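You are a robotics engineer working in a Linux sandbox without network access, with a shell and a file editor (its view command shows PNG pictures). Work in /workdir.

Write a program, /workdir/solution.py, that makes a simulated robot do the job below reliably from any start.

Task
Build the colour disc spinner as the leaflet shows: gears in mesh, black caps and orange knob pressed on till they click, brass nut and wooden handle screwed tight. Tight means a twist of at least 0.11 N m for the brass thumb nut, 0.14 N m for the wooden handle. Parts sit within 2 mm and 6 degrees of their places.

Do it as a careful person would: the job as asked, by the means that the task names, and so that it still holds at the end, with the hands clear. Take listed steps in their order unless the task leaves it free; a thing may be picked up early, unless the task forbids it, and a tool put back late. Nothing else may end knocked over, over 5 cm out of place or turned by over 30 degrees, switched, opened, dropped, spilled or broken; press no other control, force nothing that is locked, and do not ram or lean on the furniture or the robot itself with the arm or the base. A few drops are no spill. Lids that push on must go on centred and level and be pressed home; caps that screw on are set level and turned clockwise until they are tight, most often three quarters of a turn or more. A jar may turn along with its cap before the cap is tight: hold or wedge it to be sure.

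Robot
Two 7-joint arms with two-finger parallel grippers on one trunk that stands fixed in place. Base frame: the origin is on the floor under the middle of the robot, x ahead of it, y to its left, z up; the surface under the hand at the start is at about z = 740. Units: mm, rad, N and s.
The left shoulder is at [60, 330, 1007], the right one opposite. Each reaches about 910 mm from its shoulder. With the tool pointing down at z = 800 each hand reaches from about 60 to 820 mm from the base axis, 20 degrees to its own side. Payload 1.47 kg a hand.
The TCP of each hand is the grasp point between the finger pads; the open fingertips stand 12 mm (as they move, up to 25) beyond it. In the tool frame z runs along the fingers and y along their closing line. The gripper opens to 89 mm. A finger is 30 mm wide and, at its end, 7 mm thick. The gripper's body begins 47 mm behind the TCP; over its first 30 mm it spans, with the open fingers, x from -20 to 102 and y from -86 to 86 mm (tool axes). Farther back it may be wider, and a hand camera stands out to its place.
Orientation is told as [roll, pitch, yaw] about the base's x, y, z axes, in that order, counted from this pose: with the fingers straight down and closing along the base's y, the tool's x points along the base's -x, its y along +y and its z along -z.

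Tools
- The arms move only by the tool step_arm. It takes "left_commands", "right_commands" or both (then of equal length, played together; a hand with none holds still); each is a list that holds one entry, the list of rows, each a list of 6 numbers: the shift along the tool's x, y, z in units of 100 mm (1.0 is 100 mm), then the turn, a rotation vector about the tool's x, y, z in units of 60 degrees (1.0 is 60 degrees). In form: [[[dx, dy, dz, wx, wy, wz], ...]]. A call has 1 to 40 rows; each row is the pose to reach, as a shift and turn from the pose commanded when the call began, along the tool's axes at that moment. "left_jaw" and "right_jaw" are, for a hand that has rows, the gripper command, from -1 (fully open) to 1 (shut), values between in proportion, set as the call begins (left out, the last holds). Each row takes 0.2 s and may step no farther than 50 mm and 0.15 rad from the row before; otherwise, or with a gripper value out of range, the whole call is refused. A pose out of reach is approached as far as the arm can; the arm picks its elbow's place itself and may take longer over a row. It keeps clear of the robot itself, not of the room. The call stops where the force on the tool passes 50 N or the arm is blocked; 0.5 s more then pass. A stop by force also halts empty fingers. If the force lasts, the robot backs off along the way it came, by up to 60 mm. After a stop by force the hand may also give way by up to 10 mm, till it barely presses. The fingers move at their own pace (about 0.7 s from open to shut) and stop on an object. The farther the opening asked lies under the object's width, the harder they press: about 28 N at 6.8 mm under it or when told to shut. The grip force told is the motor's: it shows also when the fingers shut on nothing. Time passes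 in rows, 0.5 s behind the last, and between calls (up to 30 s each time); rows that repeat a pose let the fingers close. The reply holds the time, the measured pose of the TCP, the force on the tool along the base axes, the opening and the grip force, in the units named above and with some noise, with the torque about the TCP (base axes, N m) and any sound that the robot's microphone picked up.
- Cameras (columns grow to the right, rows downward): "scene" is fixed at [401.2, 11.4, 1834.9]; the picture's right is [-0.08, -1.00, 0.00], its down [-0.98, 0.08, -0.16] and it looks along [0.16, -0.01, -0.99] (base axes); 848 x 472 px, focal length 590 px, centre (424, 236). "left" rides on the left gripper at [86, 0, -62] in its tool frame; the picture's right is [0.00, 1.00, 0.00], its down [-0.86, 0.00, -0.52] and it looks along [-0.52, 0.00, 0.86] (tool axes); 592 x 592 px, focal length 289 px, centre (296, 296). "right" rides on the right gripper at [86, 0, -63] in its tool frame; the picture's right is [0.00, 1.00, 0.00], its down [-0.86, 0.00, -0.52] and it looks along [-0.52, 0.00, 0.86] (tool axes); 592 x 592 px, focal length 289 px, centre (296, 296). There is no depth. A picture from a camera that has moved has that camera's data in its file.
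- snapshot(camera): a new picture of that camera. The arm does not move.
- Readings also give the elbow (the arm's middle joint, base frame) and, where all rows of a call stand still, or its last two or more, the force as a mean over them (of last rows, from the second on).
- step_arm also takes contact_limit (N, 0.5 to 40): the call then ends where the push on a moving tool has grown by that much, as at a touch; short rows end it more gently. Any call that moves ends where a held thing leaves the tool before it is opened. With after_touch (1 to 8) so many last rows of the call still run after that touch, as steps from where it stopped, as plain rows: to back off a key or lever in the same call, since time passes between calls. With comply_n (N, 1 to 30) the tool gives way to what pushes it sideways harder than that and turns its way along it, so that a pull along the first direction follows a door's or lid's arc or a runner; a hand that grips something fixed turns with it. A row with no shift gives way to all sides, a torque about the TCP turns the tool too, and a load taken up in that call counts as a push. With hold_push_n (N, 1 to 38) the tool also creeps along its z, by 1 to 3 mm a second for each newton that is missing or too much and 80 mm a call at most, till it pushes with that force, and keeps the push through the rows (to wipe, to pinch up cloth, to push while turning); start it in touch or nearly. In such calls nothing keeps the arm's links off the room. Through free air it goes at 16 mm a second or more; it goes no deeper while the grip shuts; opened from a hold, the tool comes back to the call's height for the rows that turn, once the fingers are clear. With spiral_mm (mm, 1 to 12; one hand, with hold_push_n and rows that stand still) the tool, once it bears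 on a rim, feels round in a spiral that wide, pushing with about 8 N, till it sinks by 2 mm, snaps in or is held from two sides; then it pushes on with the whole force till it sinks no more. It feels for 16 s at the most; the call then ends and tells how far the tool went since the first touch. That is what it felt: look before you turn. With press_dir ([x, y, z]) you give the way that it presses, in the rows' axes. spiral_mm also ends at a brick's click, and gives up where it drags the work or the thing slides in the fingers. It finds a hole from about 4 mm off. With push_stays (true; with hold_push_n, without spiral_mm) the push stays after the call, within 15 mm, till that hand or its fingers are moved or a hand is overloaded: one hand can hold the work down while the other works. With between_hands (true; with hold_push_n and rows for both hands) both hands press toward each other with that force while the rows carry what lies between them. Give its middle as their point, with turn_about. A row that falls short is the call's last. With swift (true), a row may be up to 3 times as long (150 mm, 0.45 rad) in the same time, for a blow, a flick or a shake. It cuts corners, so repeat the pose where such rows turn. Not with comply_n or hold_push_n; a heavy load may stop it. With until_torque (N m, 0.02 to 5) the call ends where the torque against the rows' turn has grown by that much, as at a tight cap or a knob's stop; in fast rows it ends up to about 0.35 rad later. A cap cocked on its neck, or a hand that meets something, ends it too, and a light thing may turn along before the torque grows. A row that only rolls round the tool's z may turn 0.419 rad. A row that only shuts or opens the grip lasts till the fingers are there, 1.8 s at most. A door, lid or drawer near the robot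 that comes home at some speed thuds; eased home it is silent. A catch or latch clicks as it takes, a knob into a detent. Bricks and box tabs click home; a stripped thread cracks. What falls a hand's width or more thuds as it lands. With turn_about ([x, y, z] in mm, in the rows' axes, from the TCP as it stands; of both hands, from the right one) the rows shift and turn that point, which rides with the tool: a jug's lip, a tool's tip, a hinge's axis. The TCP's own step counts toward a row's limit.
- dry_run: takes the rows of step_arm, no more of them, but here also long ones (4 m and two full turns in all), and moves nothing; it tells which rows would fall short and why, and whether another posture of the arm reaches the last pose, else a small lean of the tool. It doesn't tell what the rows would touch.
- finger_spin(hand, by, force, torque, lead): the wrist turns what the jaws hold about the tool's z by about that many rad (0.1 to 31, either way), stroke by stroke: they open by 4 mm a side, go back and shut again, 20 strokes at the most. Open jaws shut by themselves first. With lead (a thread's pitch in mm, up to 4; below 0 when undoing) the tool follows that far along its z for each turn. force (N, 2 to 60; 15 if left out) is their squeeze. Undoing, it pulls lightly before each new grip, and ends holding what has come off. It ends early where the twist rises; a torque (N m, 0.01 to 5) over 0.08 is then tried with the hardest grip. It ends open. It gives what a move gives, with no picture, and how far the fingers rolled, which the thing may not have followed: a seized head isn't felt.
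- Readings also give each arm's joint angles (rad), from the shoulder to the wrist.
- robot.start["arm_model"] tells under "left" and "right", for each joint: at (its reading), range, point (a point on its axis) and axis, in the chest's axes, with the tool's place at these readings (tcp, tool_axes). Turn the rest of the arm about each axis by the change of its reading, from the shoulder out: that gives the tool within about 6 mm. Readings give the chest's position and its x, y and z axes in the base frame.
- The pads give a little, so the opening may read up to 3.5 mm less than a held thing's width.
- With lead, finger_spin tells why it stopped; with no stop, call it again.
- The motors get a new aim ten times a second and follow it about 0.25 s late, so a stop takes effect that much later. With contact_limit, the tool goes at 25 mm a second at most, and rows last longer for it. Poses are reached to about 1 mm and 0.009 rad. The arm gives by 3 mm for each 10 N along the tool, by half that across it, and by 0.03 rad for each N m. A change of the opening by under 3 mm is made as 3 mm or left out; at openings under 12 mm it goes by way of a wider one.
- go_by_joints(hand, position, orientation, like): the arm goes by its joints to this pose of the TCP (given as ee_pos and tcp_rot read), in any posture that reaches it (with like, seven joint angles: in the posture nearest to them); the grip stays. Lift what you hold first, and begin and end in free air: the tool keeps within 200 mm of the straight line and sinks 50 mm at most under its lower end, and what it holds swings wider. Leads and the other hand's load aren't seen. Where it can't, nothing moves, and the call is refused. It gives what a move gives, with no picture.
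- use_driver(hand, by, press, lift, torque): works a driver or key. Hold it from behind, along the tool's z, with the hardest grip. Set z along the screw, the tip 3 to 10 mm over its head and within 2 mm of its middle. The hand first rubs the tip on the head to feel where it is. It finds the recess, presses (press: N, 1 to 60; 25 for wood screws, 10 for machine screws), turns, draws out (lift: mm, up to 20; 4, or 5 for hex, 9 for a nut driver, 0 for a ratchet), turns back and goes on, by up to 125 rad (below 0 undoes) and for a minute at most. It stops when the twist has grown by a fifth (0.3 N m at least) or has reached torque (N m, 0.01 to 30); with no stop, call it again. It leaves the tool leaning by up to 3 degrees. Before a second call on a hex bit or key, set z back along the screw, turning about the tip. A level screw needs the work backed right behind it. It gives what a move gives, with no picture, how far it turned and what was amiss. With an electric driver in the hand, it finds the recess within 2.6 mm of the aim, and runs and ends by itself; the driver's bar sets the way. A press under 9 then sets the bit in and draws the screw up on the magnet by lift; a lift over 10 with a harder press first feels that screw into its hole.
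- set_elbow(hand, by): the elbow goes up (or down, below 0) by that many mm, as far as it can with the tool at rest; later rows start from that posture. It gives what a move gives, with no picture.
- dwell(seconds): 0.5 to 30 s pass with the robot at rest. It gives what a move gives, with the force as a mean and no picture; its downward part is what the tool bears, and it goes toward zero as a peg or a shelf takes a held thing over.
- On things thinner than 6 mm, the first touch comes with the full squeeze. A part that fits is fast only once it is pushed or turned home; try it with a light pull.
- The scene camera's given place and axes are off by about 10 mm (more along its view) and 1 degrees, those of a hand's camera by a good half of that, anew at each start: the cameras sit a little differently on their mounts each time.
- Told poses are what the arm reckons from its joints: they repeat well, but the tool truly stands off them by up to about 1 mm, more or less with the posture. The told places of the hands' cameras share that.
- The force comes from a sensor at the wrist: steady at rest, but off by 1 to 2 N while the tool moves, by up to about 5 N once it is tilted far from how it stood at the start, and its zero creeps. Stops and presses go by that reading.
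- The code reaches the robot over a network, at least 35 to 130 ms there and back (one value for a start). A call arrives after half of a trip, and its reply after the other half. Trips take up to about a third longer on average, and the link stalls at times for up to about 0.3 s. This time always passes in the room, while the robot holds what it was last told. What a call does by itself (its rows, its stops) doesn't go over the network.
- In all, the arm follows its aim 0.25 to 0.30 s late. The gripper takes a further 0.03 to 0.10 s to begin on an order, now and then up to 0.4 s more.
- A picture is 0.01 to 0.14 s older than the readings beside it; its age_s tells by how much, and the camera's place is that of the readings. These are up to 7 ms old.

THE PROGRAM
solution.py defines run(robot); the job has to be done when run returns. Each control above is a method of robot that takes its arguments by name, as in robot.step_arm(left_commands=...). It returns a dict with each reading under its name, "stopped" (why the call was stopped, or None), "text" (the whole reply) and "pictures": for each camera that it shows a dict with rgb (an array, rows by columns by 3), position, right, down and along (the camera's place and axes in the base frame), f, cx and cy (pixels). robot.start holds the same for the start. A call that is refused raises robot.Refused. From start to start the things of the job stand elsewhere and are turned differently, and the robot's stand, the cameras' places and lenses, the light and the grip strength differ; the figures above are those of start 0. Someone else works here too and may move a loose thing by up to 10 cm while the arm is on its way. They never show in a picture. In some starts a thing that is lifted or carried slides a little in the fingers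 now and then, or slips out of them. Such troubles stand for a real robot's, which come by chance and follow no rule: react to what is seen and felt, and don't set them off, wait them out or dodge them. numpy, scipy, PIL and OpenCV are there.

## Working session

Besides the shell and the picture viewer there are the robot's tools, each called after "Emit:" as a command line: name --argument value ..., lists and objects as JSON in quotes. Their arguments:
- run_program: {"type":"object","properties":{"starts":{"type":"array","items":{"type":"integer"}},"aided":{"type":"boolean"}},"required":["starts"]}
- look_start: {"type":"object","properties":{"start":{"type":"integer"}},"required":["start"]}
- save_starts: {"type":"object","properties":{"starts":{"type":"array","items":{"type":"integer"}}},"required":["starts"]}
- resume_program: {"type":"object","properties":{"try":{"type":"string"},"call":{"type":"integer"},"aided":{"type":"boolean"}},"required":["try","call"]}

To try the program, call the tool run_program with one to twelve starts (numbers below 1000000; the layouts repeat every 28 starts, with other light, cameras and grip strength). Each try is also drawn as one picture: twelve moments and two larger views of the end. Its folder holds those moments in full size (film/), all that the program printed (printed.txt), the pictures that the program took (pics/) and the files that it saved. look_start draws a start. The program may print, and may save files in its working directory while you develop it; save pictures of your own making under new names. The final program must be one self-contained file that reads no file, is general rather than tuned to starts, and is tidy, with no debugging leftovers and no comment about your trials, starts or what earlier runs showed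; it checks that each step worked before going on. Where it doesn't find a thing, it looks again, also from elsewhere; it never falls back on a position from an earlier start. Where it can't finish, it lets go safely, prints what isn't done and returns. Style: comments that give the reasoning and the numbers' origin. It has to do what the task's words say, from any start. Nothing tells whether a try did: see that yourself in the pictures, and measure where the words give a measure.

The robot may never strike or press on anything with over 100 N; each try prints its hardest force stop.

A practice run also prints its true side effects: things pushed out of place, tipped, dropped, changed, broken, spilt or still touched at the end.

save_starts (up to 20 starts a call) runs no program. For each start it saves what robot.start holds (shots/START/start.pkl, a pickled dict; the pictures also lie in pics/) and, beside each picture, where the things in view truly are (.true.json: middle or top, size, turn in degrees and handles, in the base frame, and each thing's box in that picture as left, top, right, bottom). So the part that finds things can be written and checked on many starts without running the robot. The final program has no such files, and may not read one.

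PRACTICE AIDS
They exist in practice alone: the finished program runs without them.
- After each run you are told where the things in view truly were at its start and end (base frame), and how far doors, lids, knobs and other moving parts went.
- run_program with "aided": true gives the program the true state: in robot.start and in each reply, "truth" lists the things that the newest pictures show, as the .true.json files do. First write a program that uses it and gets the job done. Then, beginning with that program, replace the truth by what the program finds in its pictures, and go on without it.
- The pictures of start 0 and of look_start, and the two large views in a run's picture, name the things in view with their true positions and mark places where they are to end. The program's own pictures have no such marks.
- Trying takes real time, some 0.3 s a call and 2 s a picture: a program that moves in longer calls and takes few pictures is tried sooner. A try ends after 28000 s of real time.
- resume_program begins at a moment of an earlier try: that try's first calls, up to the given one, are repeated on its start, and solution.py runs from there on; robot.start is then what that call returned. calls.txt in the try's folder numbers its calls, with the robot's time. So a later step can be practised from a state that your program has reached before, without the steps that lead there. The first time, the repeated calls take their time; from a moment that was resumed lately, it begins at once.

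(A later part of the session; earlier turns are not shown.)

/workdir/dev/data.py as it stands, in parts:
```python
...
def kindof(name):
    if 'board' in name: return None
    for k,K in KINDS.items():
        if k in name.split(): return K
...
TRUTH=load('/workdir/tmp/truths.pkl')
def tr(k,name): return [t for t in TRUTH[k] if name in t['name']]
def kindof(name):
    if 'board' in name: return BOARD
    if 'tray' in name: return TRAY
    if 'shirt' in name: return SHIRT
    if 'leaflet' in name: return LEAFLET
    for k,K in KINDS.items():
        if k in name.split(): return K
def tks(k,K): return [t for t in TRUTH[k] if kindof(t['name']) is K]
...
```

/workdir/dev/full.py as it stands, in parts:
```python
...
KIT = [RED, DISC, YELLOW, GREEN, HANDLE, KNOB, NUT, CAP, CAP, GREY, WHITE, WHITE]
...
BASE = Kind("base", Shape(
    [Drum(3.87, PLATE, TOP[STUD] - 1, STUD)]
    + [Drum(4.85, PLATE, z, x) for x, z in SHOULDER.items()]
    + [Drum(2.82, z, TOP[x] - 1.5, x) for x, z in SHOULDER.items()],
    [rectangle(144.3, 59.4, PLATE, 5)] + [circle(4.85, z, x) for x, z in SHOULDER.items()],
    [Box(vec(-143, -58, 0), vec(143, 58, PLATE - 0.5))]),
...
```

```bash
cd /workdir; cat dev/data.py dev/x2.py; cat tmp/f.py; tail -n 130 solution.py
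```

```text
import sys,os,pickle,glob,json,time
os.environ['OPENBLAS_NUM_THREADS']='1'
sys.path.insert(0,'/workdir/dev')
from full import *
np.set_printoptions(precision=2,suppress=True,linewidth=200)
def rundir(k): return glob.glob(f'/workdir/runs/00[678]_start{k}')[0]
def load(f): return pickle.load(open(f,'rb'))
def mk(p,mount,gains=1.0): 
    v=View(p,Pose(p['p'],p['R']),p['gap'],mount,gains); v.raw=p['rgb']; v.hand=p['hand']; v.truth=p.get('truth'); return v
_M='/workdir/tmp/mounts.pkl'
MOUNTS=load(_M) if os.path.exists(_M) else {}
def survey_pics(k,h): return [load(f'{rundir(k)}/s_{h}_{i}.pkl') for i in range(6)]
def survey(k):
    out=[]
    for h in('left','right'):
        ps=survey_pics(k,h)[1:];g=white_balance(ps);out+=[mk(p,MOUNTS[k,h],g) for p in ps]
    return out
def truth0(k): return json.load(open(f'/workdir/shots/{k}/pics/000_scene.true.json'))['things']
def montage(ims,cols,out='/workdir/tmp/s.png'):
    h=max(m.shape[0] for m in ims);w=max(m.shape[1] for m in ims)
    W=np.zeros(((len(ims)+cols-1)//cols*h,cols*w,3),'u1')
    for i,m in enumerate(ims): W[i//cols*h:i//cols*h+m.shape[0],i%cols*w:i%cols*w+m.shape[1]]=m
    cv2.imwrite(out,W[:,:,::-1])
def crop(v,p,half,size,text=None,pts=None,gamma=1):
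    u=v.project(np.array(p,float)); s=size/(2*half)
    A=np.array([[-s,0,size/2+s*u[0]],[0,-s,size/2+s*u[1]]])
    m=cv2.warpAffine(np.asarray(v.raw,'u1'),A,(size,size),flags=cv2.INTER_CUBIC)
    if gamma!=1: m=(255*(m/255.)**gamma).astype('u1')
    if pts is not None:
        for P,col in pts:
            for q in v.project(P)@A[:,:2].T+A[:,2]: cv2.circle(m,(int(round(q[0]*4)),int(round(q[1]*4))),3,col,-1,cv2.LINE_AA,2)
    if text: cv2.putText(m,text,(1,10),0,.38,(0,255,255),1)
    return m
def campose(j): return Pose(j['position'],Rotation.from_matrix(np.array([j['right'],j['down'],j['along']]).T).as_matrix())
def _nom(h):
    ps=survey_pics(0,h); M=[Pose(p['p'],p['R']).inverse()@campose(p) for p in ps]
    return Pose(np.mean([m.p for m in M],0),Rotation.from_matrix([m.R for m in M]).mean().as_matrix())
NOM={h:_nom(h) for h in('left','right')}
def frompng(f,mount,gap):
    j=json.load(open(f[:-4]+'.json'));h='left' if 'left' in f else 'right';j['rgb']=cv2.imread(f)[:,:,::-1].copy()
    v=View(j,campose(j)@NOM[h].inverse(),gap,mount);v.raw=j['rgb'];v.hand=h;return v
def lastrun(k=None): return sorted(glob.glob('/workdir/runs/*_start'+('*' if k is None else str(k))))[-1]
KINDS={'white':WHITE,'grey':GREY,'cap':CAP,'knob':KNOB,'nut':NUT,'handle':HANDLE,'yellow':YELLOW,'red':RED,'green':GREEN,'rainbow':DISC,'base':BASE}
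def kindof(name):
    if 'board' in name: return None
    for k,K in KINDS.items():
        if k in name.split(): return K
def truths(k):
    """truth per thing, last seen in survey"""
    return truth0(k)
TRUTH=load('/workdir/tmp/truths.pkl')
def tr(k,name): return [t for t in TRUTH[k] if name in t['name']]
def kindof(name):
    if 'board' in name: return BOARD
    if 'tray' in name: return TRAY
    if 'shirt' in name: return SHIRT
    if 'leaflet' in name: return LEAFLET
    for k,K in KINDS.items():
        if k in name.split(): return K
def tks(k,K): return [t for t in TRUTH[k] if kindof(t['name']) is K]
def pmap(f,ks):
    from multiprocessing import Pool
    cv2.setNumThreads(1)
    with Pool(2) as p:
        for s in p.imap(f,ks): 
            if s: print(s,flush=True)
ALLK={K.name:K for K in(*KINDS.values(),BOARD,TRAY,SHIRT,LEAFLET)}
def furn(k): return [Thing(ALLK[n],Pose(p,R)) for n,p,R in load(f'/workdir/tmp/furn{k}.pkl')]
def err(k,t):
    q=min(tks(k,t.kind),key=lambda q:norm(t.middle-q['centre']))
    tl=t.pose.tilt/DEG;e=tl-q['tilt']
    if t.kind in(WHITE,GREY): e=min(tl,180-tl)-min(q['tilt'],180-q['tilt'])
    return norm(t.middle-q['centre']),e,q
def things(f): return [Thing(ALLK[n],Pose(p,R)) for n,p,R in load(f)]
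def overlay(t,V,half,size,n=3,text=''):
    c=t.middle;vs=sorted([v for v in V if v.sees(c[None],-5)[0]],key=lambda v:norm(v.camera.p-c))[:n]
    return [crop(v,c,half,size,text,[(t.kind.shape.edges(t.pose,v)[0],(255,0,255))]) for v in (vs*n)[:n]]
class FakeLink:
    readings={f'{h}_{k}':v for h,s in(('left',1),('right',-1)) for k,v in dict(ee_pos=[330,450*s,1000],tcp_rot=[0,0,2.6*s],finger_gap=88.8).items()}
    readings.update({'left_joint angles':[0]*7,'right_joint angles':[0]*7})
FL,FR=Hand(FakeLink,'left'),Hand(FakeLink,'right')
import pickle
np.set_printoptions(precision=2,suppress=True,linewidth=200)
MNT={'left':Pose(MOUNT.p+vec(3.34,5.35,-13.97),MOUNT.R@turn(vec(.13,.23,-.12)*DEG)),'right':Pose(MOUNT.p+vec(5.28,2.46,5.42),MOUNT.R@turn(vec(-.06,-.17,-.46)*DEG))}
def setup(robot):
    k=Link(robot);L,R=Hand(k,'left'),Hand(k,'right');L.mount=MNT['left'];R.mount=MNT['right'];return k,L,R
def fly(H,p,yaw,lean=0,gap=None): return H.follow(H.path(H.aim,Pose(p,attitude(yaw*DEG,lean*DEG)),wrist=H.reading('joint angles')[6]),gap)
def snap(H,name=None):
    r=H.link.call('snapshot',camera=H.name);pic=dict(r['pictures'][H.name]);v=View(pic,H.pose,H.gap,H.mount);v.truth=r.get('truth')
    if name:
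        pic.update(p=H.pose.p,R=H.pose.R,gap=H.gap,hand=H.name,truth=v.truth);pickle.dump(pic,open(name+'.pkl','wb'));cv2.imwrite(name+'.png',pic['rgb'][:,:,::-1])
    return v
def one(k,name,near=None,cam='scene',ts=None):
    ts=[t for t in (ts or k.call('snapshot',camera=cam)['truth']) if name in t['name']]
    if not ts: print('unseen',name); return None
    if near is not None: ts.sort(key=lambda t:norm(np.array(t['centre'])-near))
    t=ts[0]; print('   ',t['name'],t['centre'],t['yaw'],t['tilt'],t['foot_top_z']); return t
def tpose(t,off=0): return Pose(vec(*t['centre'][:2],t['foot_top_z'][0]),turn(UP*(t['yaw']+off)*DEG))
def note(H):
    r=H.link.readings;s=r.get('stopped') or ''
    return ('touch' if 'changed by as much' in s else s[:200]),[l[:250] for l in r['text'].split('\n') if not l.startswith(('left_','right_','chest','time')) and 'joints allow' not in l and l!=s]
def rp(H,tag): print(f"{tag}: t={H.link.readings['time']} p={H.pose.p} rot={H.reading('tcp_rot')/DEG} gap={H.gap} F={H.force} T={H.reading('ft_torque')} j7={H.reading('joint angles')[6]} {note(H)}",flush=True)
def pick(H,xy,ztip,w,yaw,pre=None):
    fly(H,[xy[0],xy[1],900],yaw,gap=pre or w+22)
    H.move(Pose([xy[0],xy[1],ztip+pad_end(w)+.8],H.aim.R),step=25);H.set_gap(0);rp(H,'grip');H.move(Pose([xy[0],xy[1],900],H.aim.R),step=30)
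def inhand(K,G,v,span=(3,0,6)):
    S=[v.tool@G.turned(UP*a,G.p) for a in (np.arange(-7,8)*2*DEG if K.period else [0])]
    c=search(K.shape,S,grid(span,1)@v.tool.R.T,[v])
    F=max((fit(K.shape,p,[v],[2,.2,2,.005,.02,.1],(2,1.5,1),frame=v.tool.R,slack=.1,pivot=v.tool.inverse().p*0+UP*(K.height-5)) for p in c),key=lambda f:f.score)
    return v.tool.inverse()@F.pose,F.score
def fitbase(B,V,others=()): return fit(BASE.shape,B,V,[3,3,.01,1e-4,1e-4,.05],(5,3,2,1.5,1),others=others,slack=.1).pose
def joints_pts(H):
    m=AM[H.name];T=Pose([0,0,1006.9]);out=[]
    for p,a,q0,q in zip(m['point'],m['axis'],m['at'],H.reading('joint angles')):
        out.append((T@np.array(p),T.R@np.array(a)))
        T=T@Pose([0,0,0]).turned(np.array(a)*(q-q0),np.array(p,float))
    return out
AM={'left': {'at': [0.71768, -0.12095, -0.19949, 1.9806, -0.02513, 1.27898, -2.61485], 'range': [[-3.05433, 3.05433], [-2.02458, 2.05949], [-3.05433, 3.05433], [-0.05236, 3.15905], [-3.05433, 3.05433], [-1.65806, 3.10669], [-3.05433, 3.05433]], 'point': [[60.0, 330.0, 0.0], [60.0, 330.0, 0.0], [33.4, 353.3, 290.9], [78.7, 327.5, 297.1], [382.5, 153.0, 273.0], [382.5, 153.0, 273.0], [448.2, 114.8, 176.0]], 'axis': [[0.0, 0.0, -1.0], [0.6577, 0.7533, 0.0], [0.0909, -0.0794, -0.9927], [0.4964, 0.8678, -0.0239], [-0.8281, 0.4816, 0.287], [0.5028, 0.8644, 0.0001], [-0.0006, 0.0003, 1.0]], 'slides': [False, False, False, False, False, False, False], 'tcp': [448.3, 114.8, 26.2], 'tool_axes': [[-1.0, 0.0002, -0.0006], [0.0002, 1.0, -0.0003], [0.0006, -0.0003, -1.0]]}, 'right': {'at': [1.4008, -0.54576, -0.79151, 2.02284, -0.37804, 1.52646, -2.43578], 'range': [[-3.05433, 3.05433], [-2.02458, 2.05949], [-3.05433, 3.05433], [-0.05236, 3.15905], [-3.05433, 3.05433], [-1.65806, 3.10669], [-3.05433, 3.05433]], 'point':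 [[60.0, -330.0, 0.0], [60.0, -330.0, 0.0], [34.3, -479.9, 250.4], [76.4, -455.1, 269.6], [357.9, -252.9, 326.1], [357.9, -252.9, 326.1], [415.7, -203.7, 229.0]], 'axis': [[0.0, 0.0, 1.0], [-0.9856, 0.1691, 0.0], [-0.0878, -0.5116, 0.8547], [-0.5899, 0.7181, 0.3693], [0.7604, 0.6478, -0.0451], [-0.6485, 0.7612, 0.0006], [-0.0009, -0.0001, -1.0]], 'slides': [False, False, False, False, False, False, False], 'tcp': [415.5, -203.7, 79.2], 'tool_axes': [[-1.0, 0.0002, 0.0009], [0.0002, 1.0, -0.0001], [-0.0009, -0.0001, -1.0]]}}
def lying(t,K,v):
    best=[]
    for s in(1,-1):
        a=heading((t['yaw']+90*s)*DEG);p=Pose(np.array(t['centre'])-a*K.height/2,turn(swing(UP,a)))
        best.append(fit(K.shape,p,v,[3,3,.5,.01,.01,.1],pivot=K.middle))
    print('   lying',[round(f.score,2) for f in best]);return max(best,key=lambda f:f.score).pose
def tip(H,K,P,lam,px,pz,tilt,s=None):
    a=P.axis;c=P@(K.middle if s is None else UP*s);w=2*K.shape.drums[0].r
    yaw=bearing(-a);Rg=attitude(yaw,lam*DEG);T=Pose(c-Rg@vec(px,0,pad_end(w)-pz),Rg)
    fly(H,T.p-Rg[:,2]*70,yaw/DEG,lam,gap=w+14)
    H.move(T.shifted(-Rg[:,2]*15));H.move(T,contact_limit=5);rp(H,'at');H.set_gap(0);rp(H,'grip');G=H.pose.inverse()@P
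    H.shift(UP*70);v=snap(H,'tip_'+K.name[-3:])
    S=vec(370,-260*(-H.side),0);yaw=80*H.side
    fly(H,S+UP*900,yaw);Rp=attitude(yaw*DEG,-tilt*DEG);T=Pose(S+UP*740-Rp@G.p,Rp)
    H.move(T.shifted(UP*60));rp(H,'tilted');print(joints_pts(H)[5][0]-H.pose.p);snap(H,'tilted_'+K.name[-3:])
    H.move(T.shifted(UP*10));H.move(T.shifted(-UP*5),contact_limit=3);rp(H,'set');print((H.pose@G).p,(H.pose@G).tilt/DEG)
    H.set_gap(w+20);H.shift(UP*100);H.move(Pose(S+UP*900,attitude(yaw*DEG)));rp(H,'up')
    v=snap(H,'stood_'+K.name[-3:]);t=one(H.link,K.name.split()[-1],S+UP*750,ts=v.truth)
    return fit(K.shape,tpose(t),[v],[2,2,.01,1e-4,1e-4,1e-4]).pose
def topgrip(H,K,P,depth,yaw):
    pick(H,P.p,P.p[2]+K.height-depth,K.grip_width,yaw);return Pose([0,0,pad_end(K.grip_width)+.8-depth+K.height],DOWN)
def over(H,K,G,B,x,z,yaw,name=None,others=()):
    fly(H,at_height(B@vec(x,0,0),max(H.aim.p[2],930)),yaw)
    def at(p):
        R_=turn(swing(attitude(yaw*DEG)@G.axis,UP))@attitude(yaw*DEG); return Pose(p-R_@G.p,R_)
    H.move(at(B@vec(x,0,z+10)));v=snap(H,name);G,s=inhand(K,G,v);B=fitbase(B,[v],[(K.shape,v.tool@G),*others]);print('G',G.p,G.axis/DEG,s,'B',B.p)
    H.move(at(B@vec(x,0,z+2)),step=6);H.move(at(B@vec(x,0,z-12)),contact_limit=3);rp(H,'touch');print('  rel',(H.pose@G).p-B@vec(x,0,z))
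    return G,B
from data import *
def one(k):
    W=[t for t in things(f'tmp/all{k}.pkl') if t.kind is not BASE];s=f'{k:2d}';t0=time.time()
    for K in (HANDLE,GREY,WHITE,YELLOW,GREEN,RED,CAP,KNOB,DISC,NUT):
        for t in [t for t in W if t.kind is K]:
            H=FL if t.middle[1]>0 else FR
            g=choose_grasp(H,t,W);tilt=t.pose.tilt/DEG
            need=0 if tilt<30 or (tilt>150 and K in(WHITE,GREY)) else 1 if tilt<150 else 2
            if g is None: s+=f' |{K.name.split()[-1 if K in (CAP,KNOB,NUT,HANDLE) else 1 if K in(WHITE,GREY) else 0]} t{tilt:.0f} NONE'
            else:
                T,h,gap=g;n=0 if h.lean is None else int(h.cost//10)
                if (n!=need and K is not GREEN) or gap<h.width+9 or (h.cost%10>5 and h.cost>0): s+=f' |{K.name.split()[-1 if K in (CAP,KNOB,NUT,HANDLE) else 1 if K in(WHITE,GREY) else 0]} t{tilt:.0f} c{h.cost:.1f} +{gap-h.width:.0f} a{angle_between(T.axis,-UP)/DEG:.0f}'+(' end' if abs(h.grip.axis[1])>.9 else '')
            W.remove(t)
    return s+f' t={time.time()-t0:.0f}'
pmap(one,range(28))
        if wrist is None:
            yaw1 = yaw0 + wrap(yaw1 - yaw0)
        else:
            near = self.azimuth(start.p) + np.pi + self.side * wrist
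            middle = self.azimuth(goal.p) + np.pi
            yaw0, yaw1 = near + wrap(yaw0 - near), middle + wrap(yaw1 - middle)
        count = int(np.ceil(max(norm(goal.p - start.p) / step, 1,
                                np.hypot(yaw1 - yaw0, norm(lean1 - lean0)) / 0.1,)))
        return [Pose(start.p + (goal.p - start.p) * t,
                     turn(lean0 + (lean1 - lean0) * t) @ attitude(yaw0 + (yaw1 - yaw0) * t))
                for t in np.arange(1, count + 1) / count]

    def follow(self, poses, gap=None, **options):
        """Plays a path of any length, in calls that each turn by less than half a turn."""
        while poses:
            count = 1
            while (count < min(len(poses), 40)
                   and norm(turn_vector(self.aim.R.T @ poses[count].R)) < 2.6):
                count += 1
            stopped = self.play(poses[:count], gap, **options)
            if stopped:
                return stopped
            poses = poses[count:]
        return None

    def move(self, goal, gap=None, step=48.0, **options):
        return self.follow(self.path(self.aim, goal, step), gap, **options)

    def shift(self, by, gap=None, step=48.0, **options):
        return self.move(self.aim.shifted(by), gap, step, **options)

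    def set_gap(self, gap):
        self.play([self.aim], gap)

    def look(self):
        picture = self.link.call("snapshot", camera=self.name)["pictures"][self.name]
        return View(picture, self.pose, self.gap, self.mount)
import pickle
np.set_printoptions(precision=2,suppress=True,linewidth=200)
MNT={'left':Pose(MOUNT.p+vec(3.34,5.35,-13.97),MOUNT.R@turn(vec(.13,.23,-.12)*DEG)),'right':Pose(MOUNT.p+vec(5.28,2.46,5.42),MOUNT.R@turn(vec(-.06,-.17,-.46)*DEG))}
def setup(robot):
    k=Link(robot);L,R=Hand(k,'left'),Hand(k,'right');L.mount=MNT['left'];R.mount=MNT['right'];return k,L,R
def fly(H,p,yaw,lean=0,gap=None): return H.follow(H.path(H.aim,Pose(p,attitude(yaw*DEG,lean*DEG)),wrist=H.reading('joint angles')[6]),gap)
def snap(H,name=None):
    r=H.link.call('snapshot',camera=H.name);pic=dict(r['pictures'][H.name]);v=View(pic,H.pose,H.gap,H.mount);v.truth=r.get('truth')
    if name:
        pic.update(p=H.pose.p,R=H.pose.R,gap=H.gap,hand=H.name,truth=v.truth);pickle.dump(pic,open(name+'.pkl','wb'));cv2.imwrite(name+'.png',pic['rgb'][:,:,::-1])
    return v
def one(k,name,near=None,cam='scene',ts=None):
    ts=[t for t in (ts or k.call('snapshot',camera=cam)['truth']) if name in t['name']]
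    if not ts: print('unseen',name); return None
    if near is not None: ts.sort(key=lambda t:norm(np.array(t['centre'])-near))
    t=ts[0]; print('   ',t['name'],t['centre'],t['yaw'],t['tilt'],t['foot_top_z']); return t
def tpose(t,off=0): return Pose(vec(*t['centre'][:2],t['foot_top_z'][0]),turn(UP*(t['yaw']+off)*DEG))
def note(H):
    r=H.link.readings;s=r.get('stopped') or ''
    return ('touch' if 'changed by as much' in s else s[:200]),[l[:250] for l in r['text'].split('\n') if not l.startswith(('left_','right_','chest','time')) and 'joints allow' not in l and l!=s]
def rp(H,tag): print(f"{tag}: t={H.link.readings['time']} p={H.pose.p} rot={H.reading('tcp_rot')/DEG} gap={H.gap} F={H.force} T={H.reading('ft_torque')} j7={H.reading('joint angles')[6]} {note(H)}",flush=True)
def pick(H,xy,ztip,w,yaw,pre=None):
    fly(H,[xy[0],xy[1],900],yaw,gap=pre or w+22)
    H.move(Pose([xy[0],xy[1],ztip+pad_end(w)+.8],H.aim.R),step=25);H.set_gap(0);rp(H,'grip');H.move(Pose([xy[0],xy[1],900],H.aim.R),step=30)
def inhand(K,G,v,span=(3,0,6)):
    S=[v.tool@G.turned(UP*a,G.p) for a in (np.arange(-7,8)*2*DEG if K.period else [0])]
    c=search(K.shape,S,grid(span,1)@v.tool.R.T,[v])
    F=max((fit(K.shape,p,[v],[2,.2,2,.005,.02,.1],(2,1.5,1),frame=v.tool.R,slack=.1,pivot=v.tool.inverse().p*0+UP*(K.height-5)) for p in c),key=lambda f:f.score)
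    return v.tool.inverse()@F.pose,F.score
def fitbase(B,V,others=()): return fit(BASE.shape,B,V,[3,3,.01,1e-4,1e-4,.05],(5,3,2,1.5,1),others=others,slack=.1).pose
def joints_pts(H):
    m=AM[H.name];T=Pose([0,0,1006.9]);out=[]
    for p,a,q0,q in zip(m['point'],m['axis'],m['at'],H.reading('joint angles')):
        out.append((T@np.array(p),T.R@np.array(a)))
        T=T@Pose([0,0,0]).turned(np.array(a)*(q-q0),np.array(p,float))
    return out
AM={'left': {'at': [0.71768, -0.12095, -0.19949, 1.9806, -0.02513, 1.27898, -2.61485], 'range': [[-3.05433, 3.05433], [-2.02458, 2.05949], [-3.05433, 3.05433], [-0.05236, 3.15905], [-3.05433, 3.05433], [-1.65806, 3.10669], [-3.05433, 3.05433]], 'point': [[60.0, 330.0, 0.0], [60.0, 330.0, 0.0], [33.4, 353.3, 290.9], [78.7, 327.5, 297.1], [382.5, 153.0, 273.0], [382.5, 153.0, 273.0], [448.2, 114.8, 176.0]], 'axis': [[0.0, 0.0, -1.0], [0.6577, 0.7533, 0.0], [0.0909, -0.0794, -0.9927], [0.4964, 0.8678, -0.0239], [-0.8281, 0.4816, 0.287], [0.5028, 0.8644, 0.0001], [-0.0006, 0.0003, 1.0]], 'slides': [False, False, False, False, False, False, False], 'tcp': [448.3, 114.8, 26.2], 'tool_axes': [[-1.0, 0.0002, -0.0006], [0.0002, 1.0, -0.0003], [0.0006, -0.0003, -1.0]]}, 'right': {'at': [1.4008, -0.54576, -0.79151, 2.02284, -0.37804, 1.52646, -2.43578], 'range': [[-3.05433, 3.05433], [-2.02458, 2.05949], [-3.05433, 3.05433], [-0.05236, 3.15905], [-3.05433, 3.05433], [-1.65806, 3.10669], [-3.05433, 3.05433]], 'point': [[60.0, -330.0, 0.0], [60.0, -330.0, 0.0], [34.3, -479.9, 250.4], [76.4, -455.1, 269.6], [357.9, -252.9, 326.1], [357.9, -252.9, 326.1], [415.7, -203.7, 229.0]], 'axis': [[0.0, 0.0, 1.0], [-0.9856, 0.1691, 0.0], [-0.0878, -0.5116, 0.8547], [-0.5899, 0.7181, 0.3693], [0.7604, 0.6478, -0.0451], [-0.6485, 0.7612, 0.0006], [-0.0009, -0.0001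, -1.0]], 'slides': [False, False, False, False, False, False, False], 'tcp': [415.5, -203.7, 79.2], 'tool_axes': [[-1.0, 0.0002, 0.0009], [0.0002, 1.0, -0.0001], [-0.0009, -0.0001, -1.0]]}}
def lying(t,K,v):
    best=[]
    for s in(1,-1):
        a=heading((t['yaw']+90*s)*DEG);p=Pose(np.array(t['centre'])-a*K.height/2,turn(swing(UP,a)))
        best.append(fit(K.shape,p,v,[3,3,.5,.01,.01,.1],pivot=K.middle))
    print('   lying',[round(f.score,2) for f in best]);return max(best,key=lambda f:f.score).pose
def tip(H,K,P,lam,px,pz,tilt,s=None):
    a=P.axis;c=P@(K.middle if s is None else UP*s);w=2*K.shape.drums[0].r
    yaw=bearing(-a);Rg=attitude(yaw,lam*DEG);T=Pose(c-Rg@vec(px,0,pad_end(w)-pz),Rg)
    fly(H,T.p-Rg[:,2]*70,yaw/DEG,lam,gap=w+14)
    H.move(T.shifted(-Rg[:,2]*15));H.move(T,contact_limit=5);rp(H,'at');H.set_gap(0);rp(H,'grip');G=H.pose.inverse()@P
    H.shift(UP*70);v=snap(H,'tip_'+K.name[-3:])
    S=vec(370,-260*(-H.side),0);yaw=80*H.side
    fly(H,S+UP*900,yaw);Rp=attitude(yaw*DEG,-tilt*DEG);T=Pose(S+UP*740-Rp@G.p,Rp)
    H.move(T.shifted(UP*60));rp(H,'tilted');print(joints_pts(H)[5][0]-H.pose.p);snap(H,'tilted_'+K.name[-3:])
    H.move(T.shifted(UP*10));H.move(T.shifted(-UP*5),contact_limit=3);rp(H,'set');print((H.pose@G).p,(H.pose@G).tilt/DEG)
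    H.set_gap(w+20);H.shift(UP*100);H.move(Pose(S+UP*900,attitude(yaw*DEG)));rp(H,'up')
    v=snap(H,'stood_'+K.name[-3:]);t=one(H.link,K.name.split()[-1],S+UP*750,ts=v.truth)
    return fit(K.shape,tpose(t),[v],[2,2,.01,1e-4,1e-4,1e-4]).pose
def topgrip(H,K,P,depth,yaw):
    pick(H,P.p,P.p[2]+K.height-depth,K.grip_width,yaw);return Pose([0,0,pad_end(K.grip_width)+.8-depth+K.height],DOWN)
def over(H,K,G,B,x,z,yaw,name=None,others=()):
    fly(H,at_height(B@vec(x,0,0),max(H.aim.p[2],930)),yaw)
    def at(p):
        R_=turn(swing(attitude(yaw*DEG)@G.axis,UP))@attitude(yaw*DEG); return Pose(p-R_@G.p,R_)
    H.move(at(B@vec(x,0,z+10)));v=snap(H,name);G,s=inhand(K,G,v);B=fitbase(B,[v],[(K.shape,v.tool@G),*others]);print('G',G.p,G.axis/DEG,s,'B',B.p)
    H.move(at(B@vec(x,0,z+2)),step=6);H.move(at(B@vec(x,0,z-12)),contact_limit=3);rp(H,'touch');print('  rel',(H.pose@G).p-B@vec(x,0,z))
    return G,B
def run(robot):
    k,L,R=setup(robot)
    fly(L,[300,450,1000],90)
    ts=k.call('snapshot',camera='scene')['truth'];B=tpose(one(k,'spinner base',ts=ts))
    fly(R,[700,-380,900],-20);v=snap(R);P=lying(one(k,'handle',ts=v.truth),HANDLE,[v])
    P=tip(R,HANDLE,P,0,0,9,86)
    G=topgrip(R,HANDLE,P,25,-30)
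    G,B=over(R,HANDLE,G,B,STUD,TOP[STUD],-30,'h_over')
    for i in range(4):
        r=k.call('finger_spin',hand='right',by=25,force=15,torque=.2,lead=1.25);R.aim=R.pose;rp(R,'spin');one(k,'handle',cam='right')
        if r['stopped']:break
    snap(R,'h_done');R.shift(UP*60)
    fly(R,[480,-340,880],-20);v=snap(R);P=lying(one(k,'cap',[529,-362,749],ts=v.truth),CAP,[v])
    P=tip(R,CAP,P,10,-8,5,68)
    G=topgrip(R,CAP,P,11,-30)
    G,B=over(R,CAP,G,B,AXLE1,TOP[AXLE1],-10,'c_over')
    for f in(5,10,15,20,28):
        R.play([R.aim]*6,hold_push_n=f);rp(R,f'push {f}');print('  rel',(R.pose@G).p-B@vec(AXLE1,0,63))
    R.set_gap(40);snap(R,'c_done');one(k,'cap',R.pose.p,cam='right');R.shift(UP*80)
    fly(R,[600,-420,900],-20);v=snap(R);P=tpose(one(k,'nut',ts=v.truth))
    G=topgrip(R,NUT,P,12,-30)
    G,B=over(R,NUT,G,B,AXLE3,TOP[AXLE3],-10,'n_over')
    for i in range(4):
        r=k.call('finger_spin',hand='right',by=25,force=15,torque=.16,lead=1.0);R.aim=R.pose;rp(R,'spin');one(k,'nut',cam='right')
        if r['stopped']:break
    snap(R,'n_done');R.shift(UP*60)
    fly(R,[690,-468,850],-90+90,gap=0);R.move(Pose([690,-468,790],R.aim.R));R.move(Pose([690,-468,748+25],R.aim.R),contact_limit=5);rp(R,'in gap')
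    R.shift(vec(0,30,0),contact_limit=15);rp(R,'pushed');R.shift(vec(0,-4,0));R.shift(UP*90);snap(R,'gap')
```

View /workdir/start0/pics/000_scene.png

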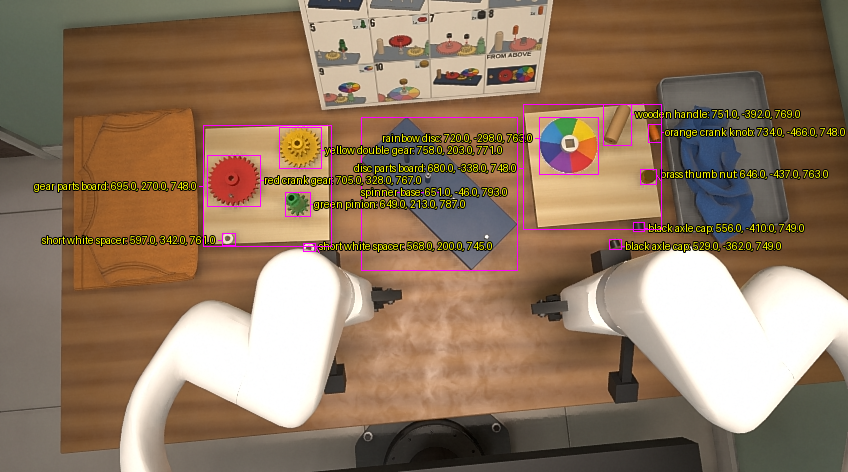

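```bash
cd /workdir; cut -c1-520 runs/015_start0/printed.txt | head -70; cat > tmp/a.py <<'EOF'
from data import *
for k in range(28):
    b=tks(k,BASE)[0]; gb=tr(k,'gear parts')[0]; db=tr(k,'disc parts')[0]
    loose=[t for t in TRUTH[k] if kindof(t['name']) in KIT]
    print(k,b['centre'],b['yaw'],'gear',gb['centre'][:2],'disc',db['centre'][:2],'minx',min(t['centre'][0] for t in loose),'maxx',max(t['centre'][0] for t in loose),'maxz',max(t['foot_top_z'][1] for t in loose))
EOF
dev/py tmp/a.py
```

```text
    spinner base [371.0, 0.0, 793.0] 90.0 0 [740.0, 846.0]
    wooden handle [751.0, -392.0, 769.0] 60.0 90 [756.0, 781.0]
   lying [0.43, 0.75]
at: t=35.4 p=[ 750.3 -391.6  784.2] rot=[ -0.11   0.   150.11] gap=40.0 F=[0.1 0.1 0.3] T=[0.01 0.02 0.01] j7=0.108 ('', [])
grip: t=36.4 p=[ 750.3 -391.6  784.2] rot=[ -0.11   0.   149.6 ] gap=25.5 F=[0.  0.1 0.3] T=[0. 0. 0.] j7=0.117 ('', [])
tilted: t=46.5 p=[ 371.5 -272.   837.6] rot=[  0.17  86.   -79.93] gap=25.5 F=[0.2 1.1 0.9] T=[-0.16 -0.02  0.03] j7=-1.897 ('', [])
[ -28.67 -253.6    40.96]
set: t=48.5 p=[ 371.7 -272.6  788.6] rot=[  0.8  85.6 -79.3] gap=25.5 F=[-0.1  1.3  1.5] T=[-0.21  0.01  0.  ] j7=-1.958 ('touch', [])
[ 370.28 -260.44  750.41] 4.336322006590048
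up: t=54.4 p=[ 369.9 -260.7  900. ] rot=[  0.34   0.11 -79.81] gap=45.3 F=[ 0.  -0.2 -0.1] T=[0.03 0.01 0.01] j7=-1.073 ('', [])
    wooden handle [371.0, -262.0, 777.0] -168.0 0 [740.0, 815.0]
grip: t=59.5 p=[ 370.1 -261.7  815.2] rot=[ -0.11   0.   -30.02] gap=26.0 F=[ 0.  -0.2  0.4] T=[0.   0.01 0.  ] j7=-1.785 ('', [])
G [ 0.   -0.09 75.01] [  0.17   0.06 -57.3 ] 0.523496857537955 B [370.94  -0.23 740.  ]
touch: t=65.2 p=[ 372.  -122.   851.2] rot=[  0.29   0.23 -29.91] gap=26.0 F=[ 0.1 -0.3  0.7] T=[-0.03  0.02 -0.01] j7=-1.724 ('touch', [])
  rel [0.91 0.63 1.2 ]
spin: t=129.1 p=[ 370.6 -122.4  847.8] rot=[-0.92  0.11 59.7 ] gap=38.4 F=[ 0.  -0.1  0. ] T=[0.03 0.02 0.01] j7=2.669 ('', ['fingers rolled: 20.42', 'strokes: 7'])
    wooden handle [371.0, -122.0, 800.0] 113.0 0 [763.0, 838.0]
spin: t=153.3 p=[ 369.5 -121.4  847.4] rot=[ -0.06   0.52 120.49] gap=38.4 F=[ 0.1 -0.2  0. ] T=[0.04 0.03 0.01] j7=1.606 ('the twist at the wrist rose to the torque asked for', ['fingers rolled: 2.304', 'strokes: 3', 'stopped: the twist at the wrist rose to the torque asked for'])
    wooden handle [370.0, -122.0, 800.0] -62.0 0 [762.0, 837.0]
    black axle cap [529.0, -362.0, 749.0] -76.0 90 [738.0, 760.0]
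   lying [0.75, 0.69]
at: t=171.7 p=[ 539.2 -360.   767.3] rot=[   0.     -9.97 -165.99] gap=31.3 F=[-0.9  0.2  3.5] T=[0.03 0.09 0.01] j7=-0.51 ('', [])
grip: t=172.9 p=[ 539.4 -359.9  767.6] rot=[   0.     -9.68 -165.87] gap=17.9 F=[ 1.5 -0.3  2.6] T=[ 0.04  0.02 -0.01] j7=-0.51 ('', [])
tilted: t=180.9 p=[ 372.9 -273.4  822.3] rot=[ -0.46  68.07 -80.39] gap=17.9 F=[0.  1.  0.8] T=[-0.14 -0.01  0.02] j7=-2.264 ('', [])
[ -20.19 -217.59  137.01]
set: t=183.3 p=[ 372.4 -274.   763.6] rot=[ -0.46  68.01 -80.39] gap=17.9 F=[-0.1  0.8  1.7] T=[-0.14  0.01  0.02] j7=-2.318 ('touch', [])
[ 369.53 -260.02  741.57] 12.341550683729103
up: t=188.5 p=[ 370.1 -260.9  900.1] rot=[  0.11   0.4  -80.1 ] gap=38.0 F=[-0.1 -0.2  0.1] T=[0.03 0.   0.01] j7=-1.319 ('', [])
    black axle cap [370.0, -261.0, 747.0] -69.0 0 [740.0, 754.0]
grip: t=194.1 p=[ 369.7 -260.8  767.8] rot=[  0.11   0.11 -30.08] gap=17.7 F=[ 0.  -0.3  0. ] T=[0.06 0.01 0.  ] j7=-2.316 ('', [])
G [-1.13 -0.04 28.63] [  0.37   0.01 -57.29] 0.7459258718523668 B [370.65  -0.33 740.  ]
touch: t=200.9 p=[370.  -35.4 832.4] rot=[ 0.17  0.29 -9.97] gap=17.7 F=[ 0.6 -0.2  0.7] T=[0.01 0.01 0.01] j7=-2.26 ('touch', [])
  rel [ 0.63 -0.2  -8.73]
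push 5: t=202.8 p=[370.  -35.2 832.3] rot=[  0.29   0.23 -10.08] gap=17.7 F=[ 1.2 -1.6  4.5] T=[0.   0.   0.01] j7=-2.257 ('', [])
  rel [0.67 0.05 0.67]
push 10: t=204.6 p=[370.1 -35.6 831.1] rot=[ 0.29  0.11 -9.91] gap=17.7 F=[-0.5 -3.3  9. ] T=[-0.03  0.03 -0.08] j7=-2.257 ('', ['heard: snap'])
  rel [ 0.83 -0.35 -0.53]
push 15: t=206.4 p=[370.  -35.6 831. ] rot=[  0.17   0.   -10.03] gap=17.7 F=[-2.3 -4.9 13.5] T=[-0.1   0.01 -0.11] j7=-2.255 ('', [])
  rel [ 0.77 -0.42 -0.63]
push 20: t=208.2 p=[370.1 -35.5 830.7] rot=[ 0.17  0.11 -9.91] gap=17.7 F=[-4.1 -7.2 20. ] T=[-0.15  0.09 -0.07] j7=-2.257 ('', [])
  rel [ 0.82 -0.31 -0.93]
push 28: t=210.0 p=[371.4 -35.6 821.3] rot=[  0.4    0.   -10.03] gap=17.7 F=[-2.9 -8.6 21.7] T=[-0.13  0.06 -0.05] j7=-2.272 ('', [])
  rel [  2.19  -0.31 -10.33]
    black axle cap [371.0, -35.0, 810.0] -49.0 0 [803.0, 817.0]
    brass thumb nut [646.0, -437.0, 763.0] 16.0 0 [756.0, 771.0]
grip: t=222.6 p=[ 646.9 -438.   784.3] rot=[ -0.23  -0.11 -30.02] gap=0.0 F=[ 0.  -0.2  0.1] T=[0.03 0.01 0.  ] j7=-2.979 ('', [])
G [ 2.55  0.   33.44] [  0.    0.  -57.3] 0.1566111481242576 B [371.18  -0.18 740.  ]
touch: t=230.6 p=[375.   81.3 870.7] rot=[  0.29   0.   -10.03] gap=0.0 F=[-0.1 -0.4  0.4] T=[0.05 0.02 0.01] j7=-2.044 ('touch', [])
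  rel [ 0.55  0.09 -8.74]
spin: t=232.7 p=[375.1  81.4 870.7] rot=[  0.29   0.   -10.03] gap=0.0 F=[ 0.  -0.1  0. ] T=[0.03 0.02 0.01] j7=-2.042 ('the jaws are shut, and hold nothing', ['fingers rolled: 0.0', 'strokes: 0', 'stopped: the jaws are shut, and hold nothing'])
    brass thumb nut [739.0, -419.0, 763.0] 41.0 0 [756.0, 771.0]
in gap: t=250.5 p=[ 690.  -467.1  773.1] rot=[-0.23 -0.11  0.17] gap=0.0 F=[0.2 0.  0.1] T=[0.01 0.03 0.  ] j7=2.562 ('', [])
pushed: t=252.3 p=[ 690.5 -438.5  774.3] rot=[-0.4  -0.11  0.17] gap=0.0 F=[ 1.3 -2.7  2. ] T=[-0.01  0.    0.  ] j7=2.602 ('', [])
0 [651.0, -46.0, 793.0] 40.0 gear [695.0, 270.0] disc [680.0, -338.0] minx 520.0 maxx 758.0 maxz 818.0
1 [570.0, 54.0, 793.0] -152.0 gear [630.0, 338.0] disc [620.0, -249.0] minx 538.0 maxx 718.0 maxz 818.0
2 [670.0, -46.0, 793.0] 110.0 gear [680.0, 238.0] disc [680.0, -338.0] minx 543.0 maxx 777.0 maxz 818.0
3 [597.0, 92.0, 793.0] -24.0 gear [615.0, 354.0] disc [626.0, -233.0] minx 511.0 maxx 739.0 maxz 818.0
4 [647.0, 15.0, 793.0] 14.0 gear [664.0, 288.0] disc [680.0, -288.0] minx 533.0 maxx 801.0 maxz 788.0
5 [557.0, -93.0, 793.0] -3.0 gear [632.0, 203.0] disc [640.0, -380.0] minx 555.0 maxx 760.0 maxz 818.0
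6 [602.0, -141.0, 793.0] 13.0 gear [686.0, 193.0] disc [675.0, -390.0] minx 503.0 maxx 743.0 maxz 786.0
7 [618.0, -5.0, 793.0] -154.0 gear [685.0, 300.0] disc [680.0, -288.0] minx 528.0 maxx 822.0 maxz 786.0
8 [568.0, -42.0, 793.0] -87.0 gear [630.0, 238.0] disc [633.0, -340.0] minx 459.0 maxx 770.0 maxz 789.0
9 [578.0, -139.0, 793.0] -179.0 gear [680.0, 238.0] disc [680.0, -338.0] minx 529.0 maxx 774.0 maxz 818.0
10 [638.0, 96.0, 793.0] 168.0 gear [678.0, 382.0] disc [674.0, -169.0] minx 577.0 maxx 758.0 maxz 818.0
11 [650.0, 42.0, 793.0] -168.0 gear [694.0, 282.0] disc [678.0, -277.0] minx 493.0 maxx 836.0 maxz 790.0
12 [593.0, -2.0, 793.0] 158.0 gear [630.0, 288.0] disc [630.0, -288.0] minx 525.0 maxx 734.0 maxz 818.0
13 [622.0, 86.0, 793.0] 11.0 gear [678.0, 341.0] disc [685.0, -198.0] minx 556.0 maxx 794.0 maxz 818.0
14 [611.0, 148.0, 793.0] -167.0 gear [630.0, 388.0] disc [635.0, -188.0] minx 480.0 maxx 733.0 maxz 818.0
15 [632.0, 71.0, 793.0] 4.0 gear [674.0, 278.0] disc [680.0, -288.0] minx 556.0 maxx 816.0 maxz 818.0
16 [652.0, -148.0, 793.0] 171.0 gear [684.0, 186.0] disc [676.0, -385.0] minx 588.0 maxx 813.0 maxz 818.0
17 [655.0, 84.0, 793.0] -160.0 gear [693.0, 335.0] disc [675.0, -232.0] minx 571.0 maxx 791.0 maxz 818.0
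18 [659.0, 50.0, 793.0] -114.0 gear [680.0, 338.0] disc [680.0, -238.0] minx 506.0 maxx 768.0 maxz 789.0
19 [569.0, 12.0, 793.0] 173.0 gear [630.0, 238.0] disc [637.0, -344.0] minx 513.0 maxx 691.0 maxz 818.0
20 [549.0, -50.0, 793.0] -101.0 gear [630.0, 238.0] disc [630.0, -338.0] minx 476.0 maxx 724.0 maxz 818.0
21 [544.0, -48.0, 793.0] -54.0 gear [630.0, 238.0] disc [630.0, -338.0] minx 526.0 maxx 847.0 maxz 818.0
22 [545.0, -72.0, 793.0] -156.0 gear [627.0, 202.0] disc [642.0, -351.0] minx 522.0 maxx 749.0 maxz 818.0
23 [670.0, -50.0, 793.0] -90.0 gear [733.0, 268.0] disc [730.0, -338.0] minx 587.0 maxx 829.0 maxz 818.0
24 [639.0, 168.0, 793.0] 1.0 gear [667.0, 394.0] disc [683.0, -141.0] minx 565.0 maxx 799.0 maxz 818.0
25 [610.0, -48.0, 793.0] 20.0 gear [693.0, 263.0] disc [680.0, -338.0] minx 487.0 maxx 749.0 maxz 789.0
26 [630.0, -67.0, 793.0] -153.0 gear [684.0, 208.0] disc [677.0, -388.0] minx 544.0 maxx 762.0 maxz 818.0
27 [581.0, 45.0, 793.0] -165.0 gear [637.0, 285.0] disc [630.0, -288.0] minx 514.0 maxx 736.0 maxz 788.0
```

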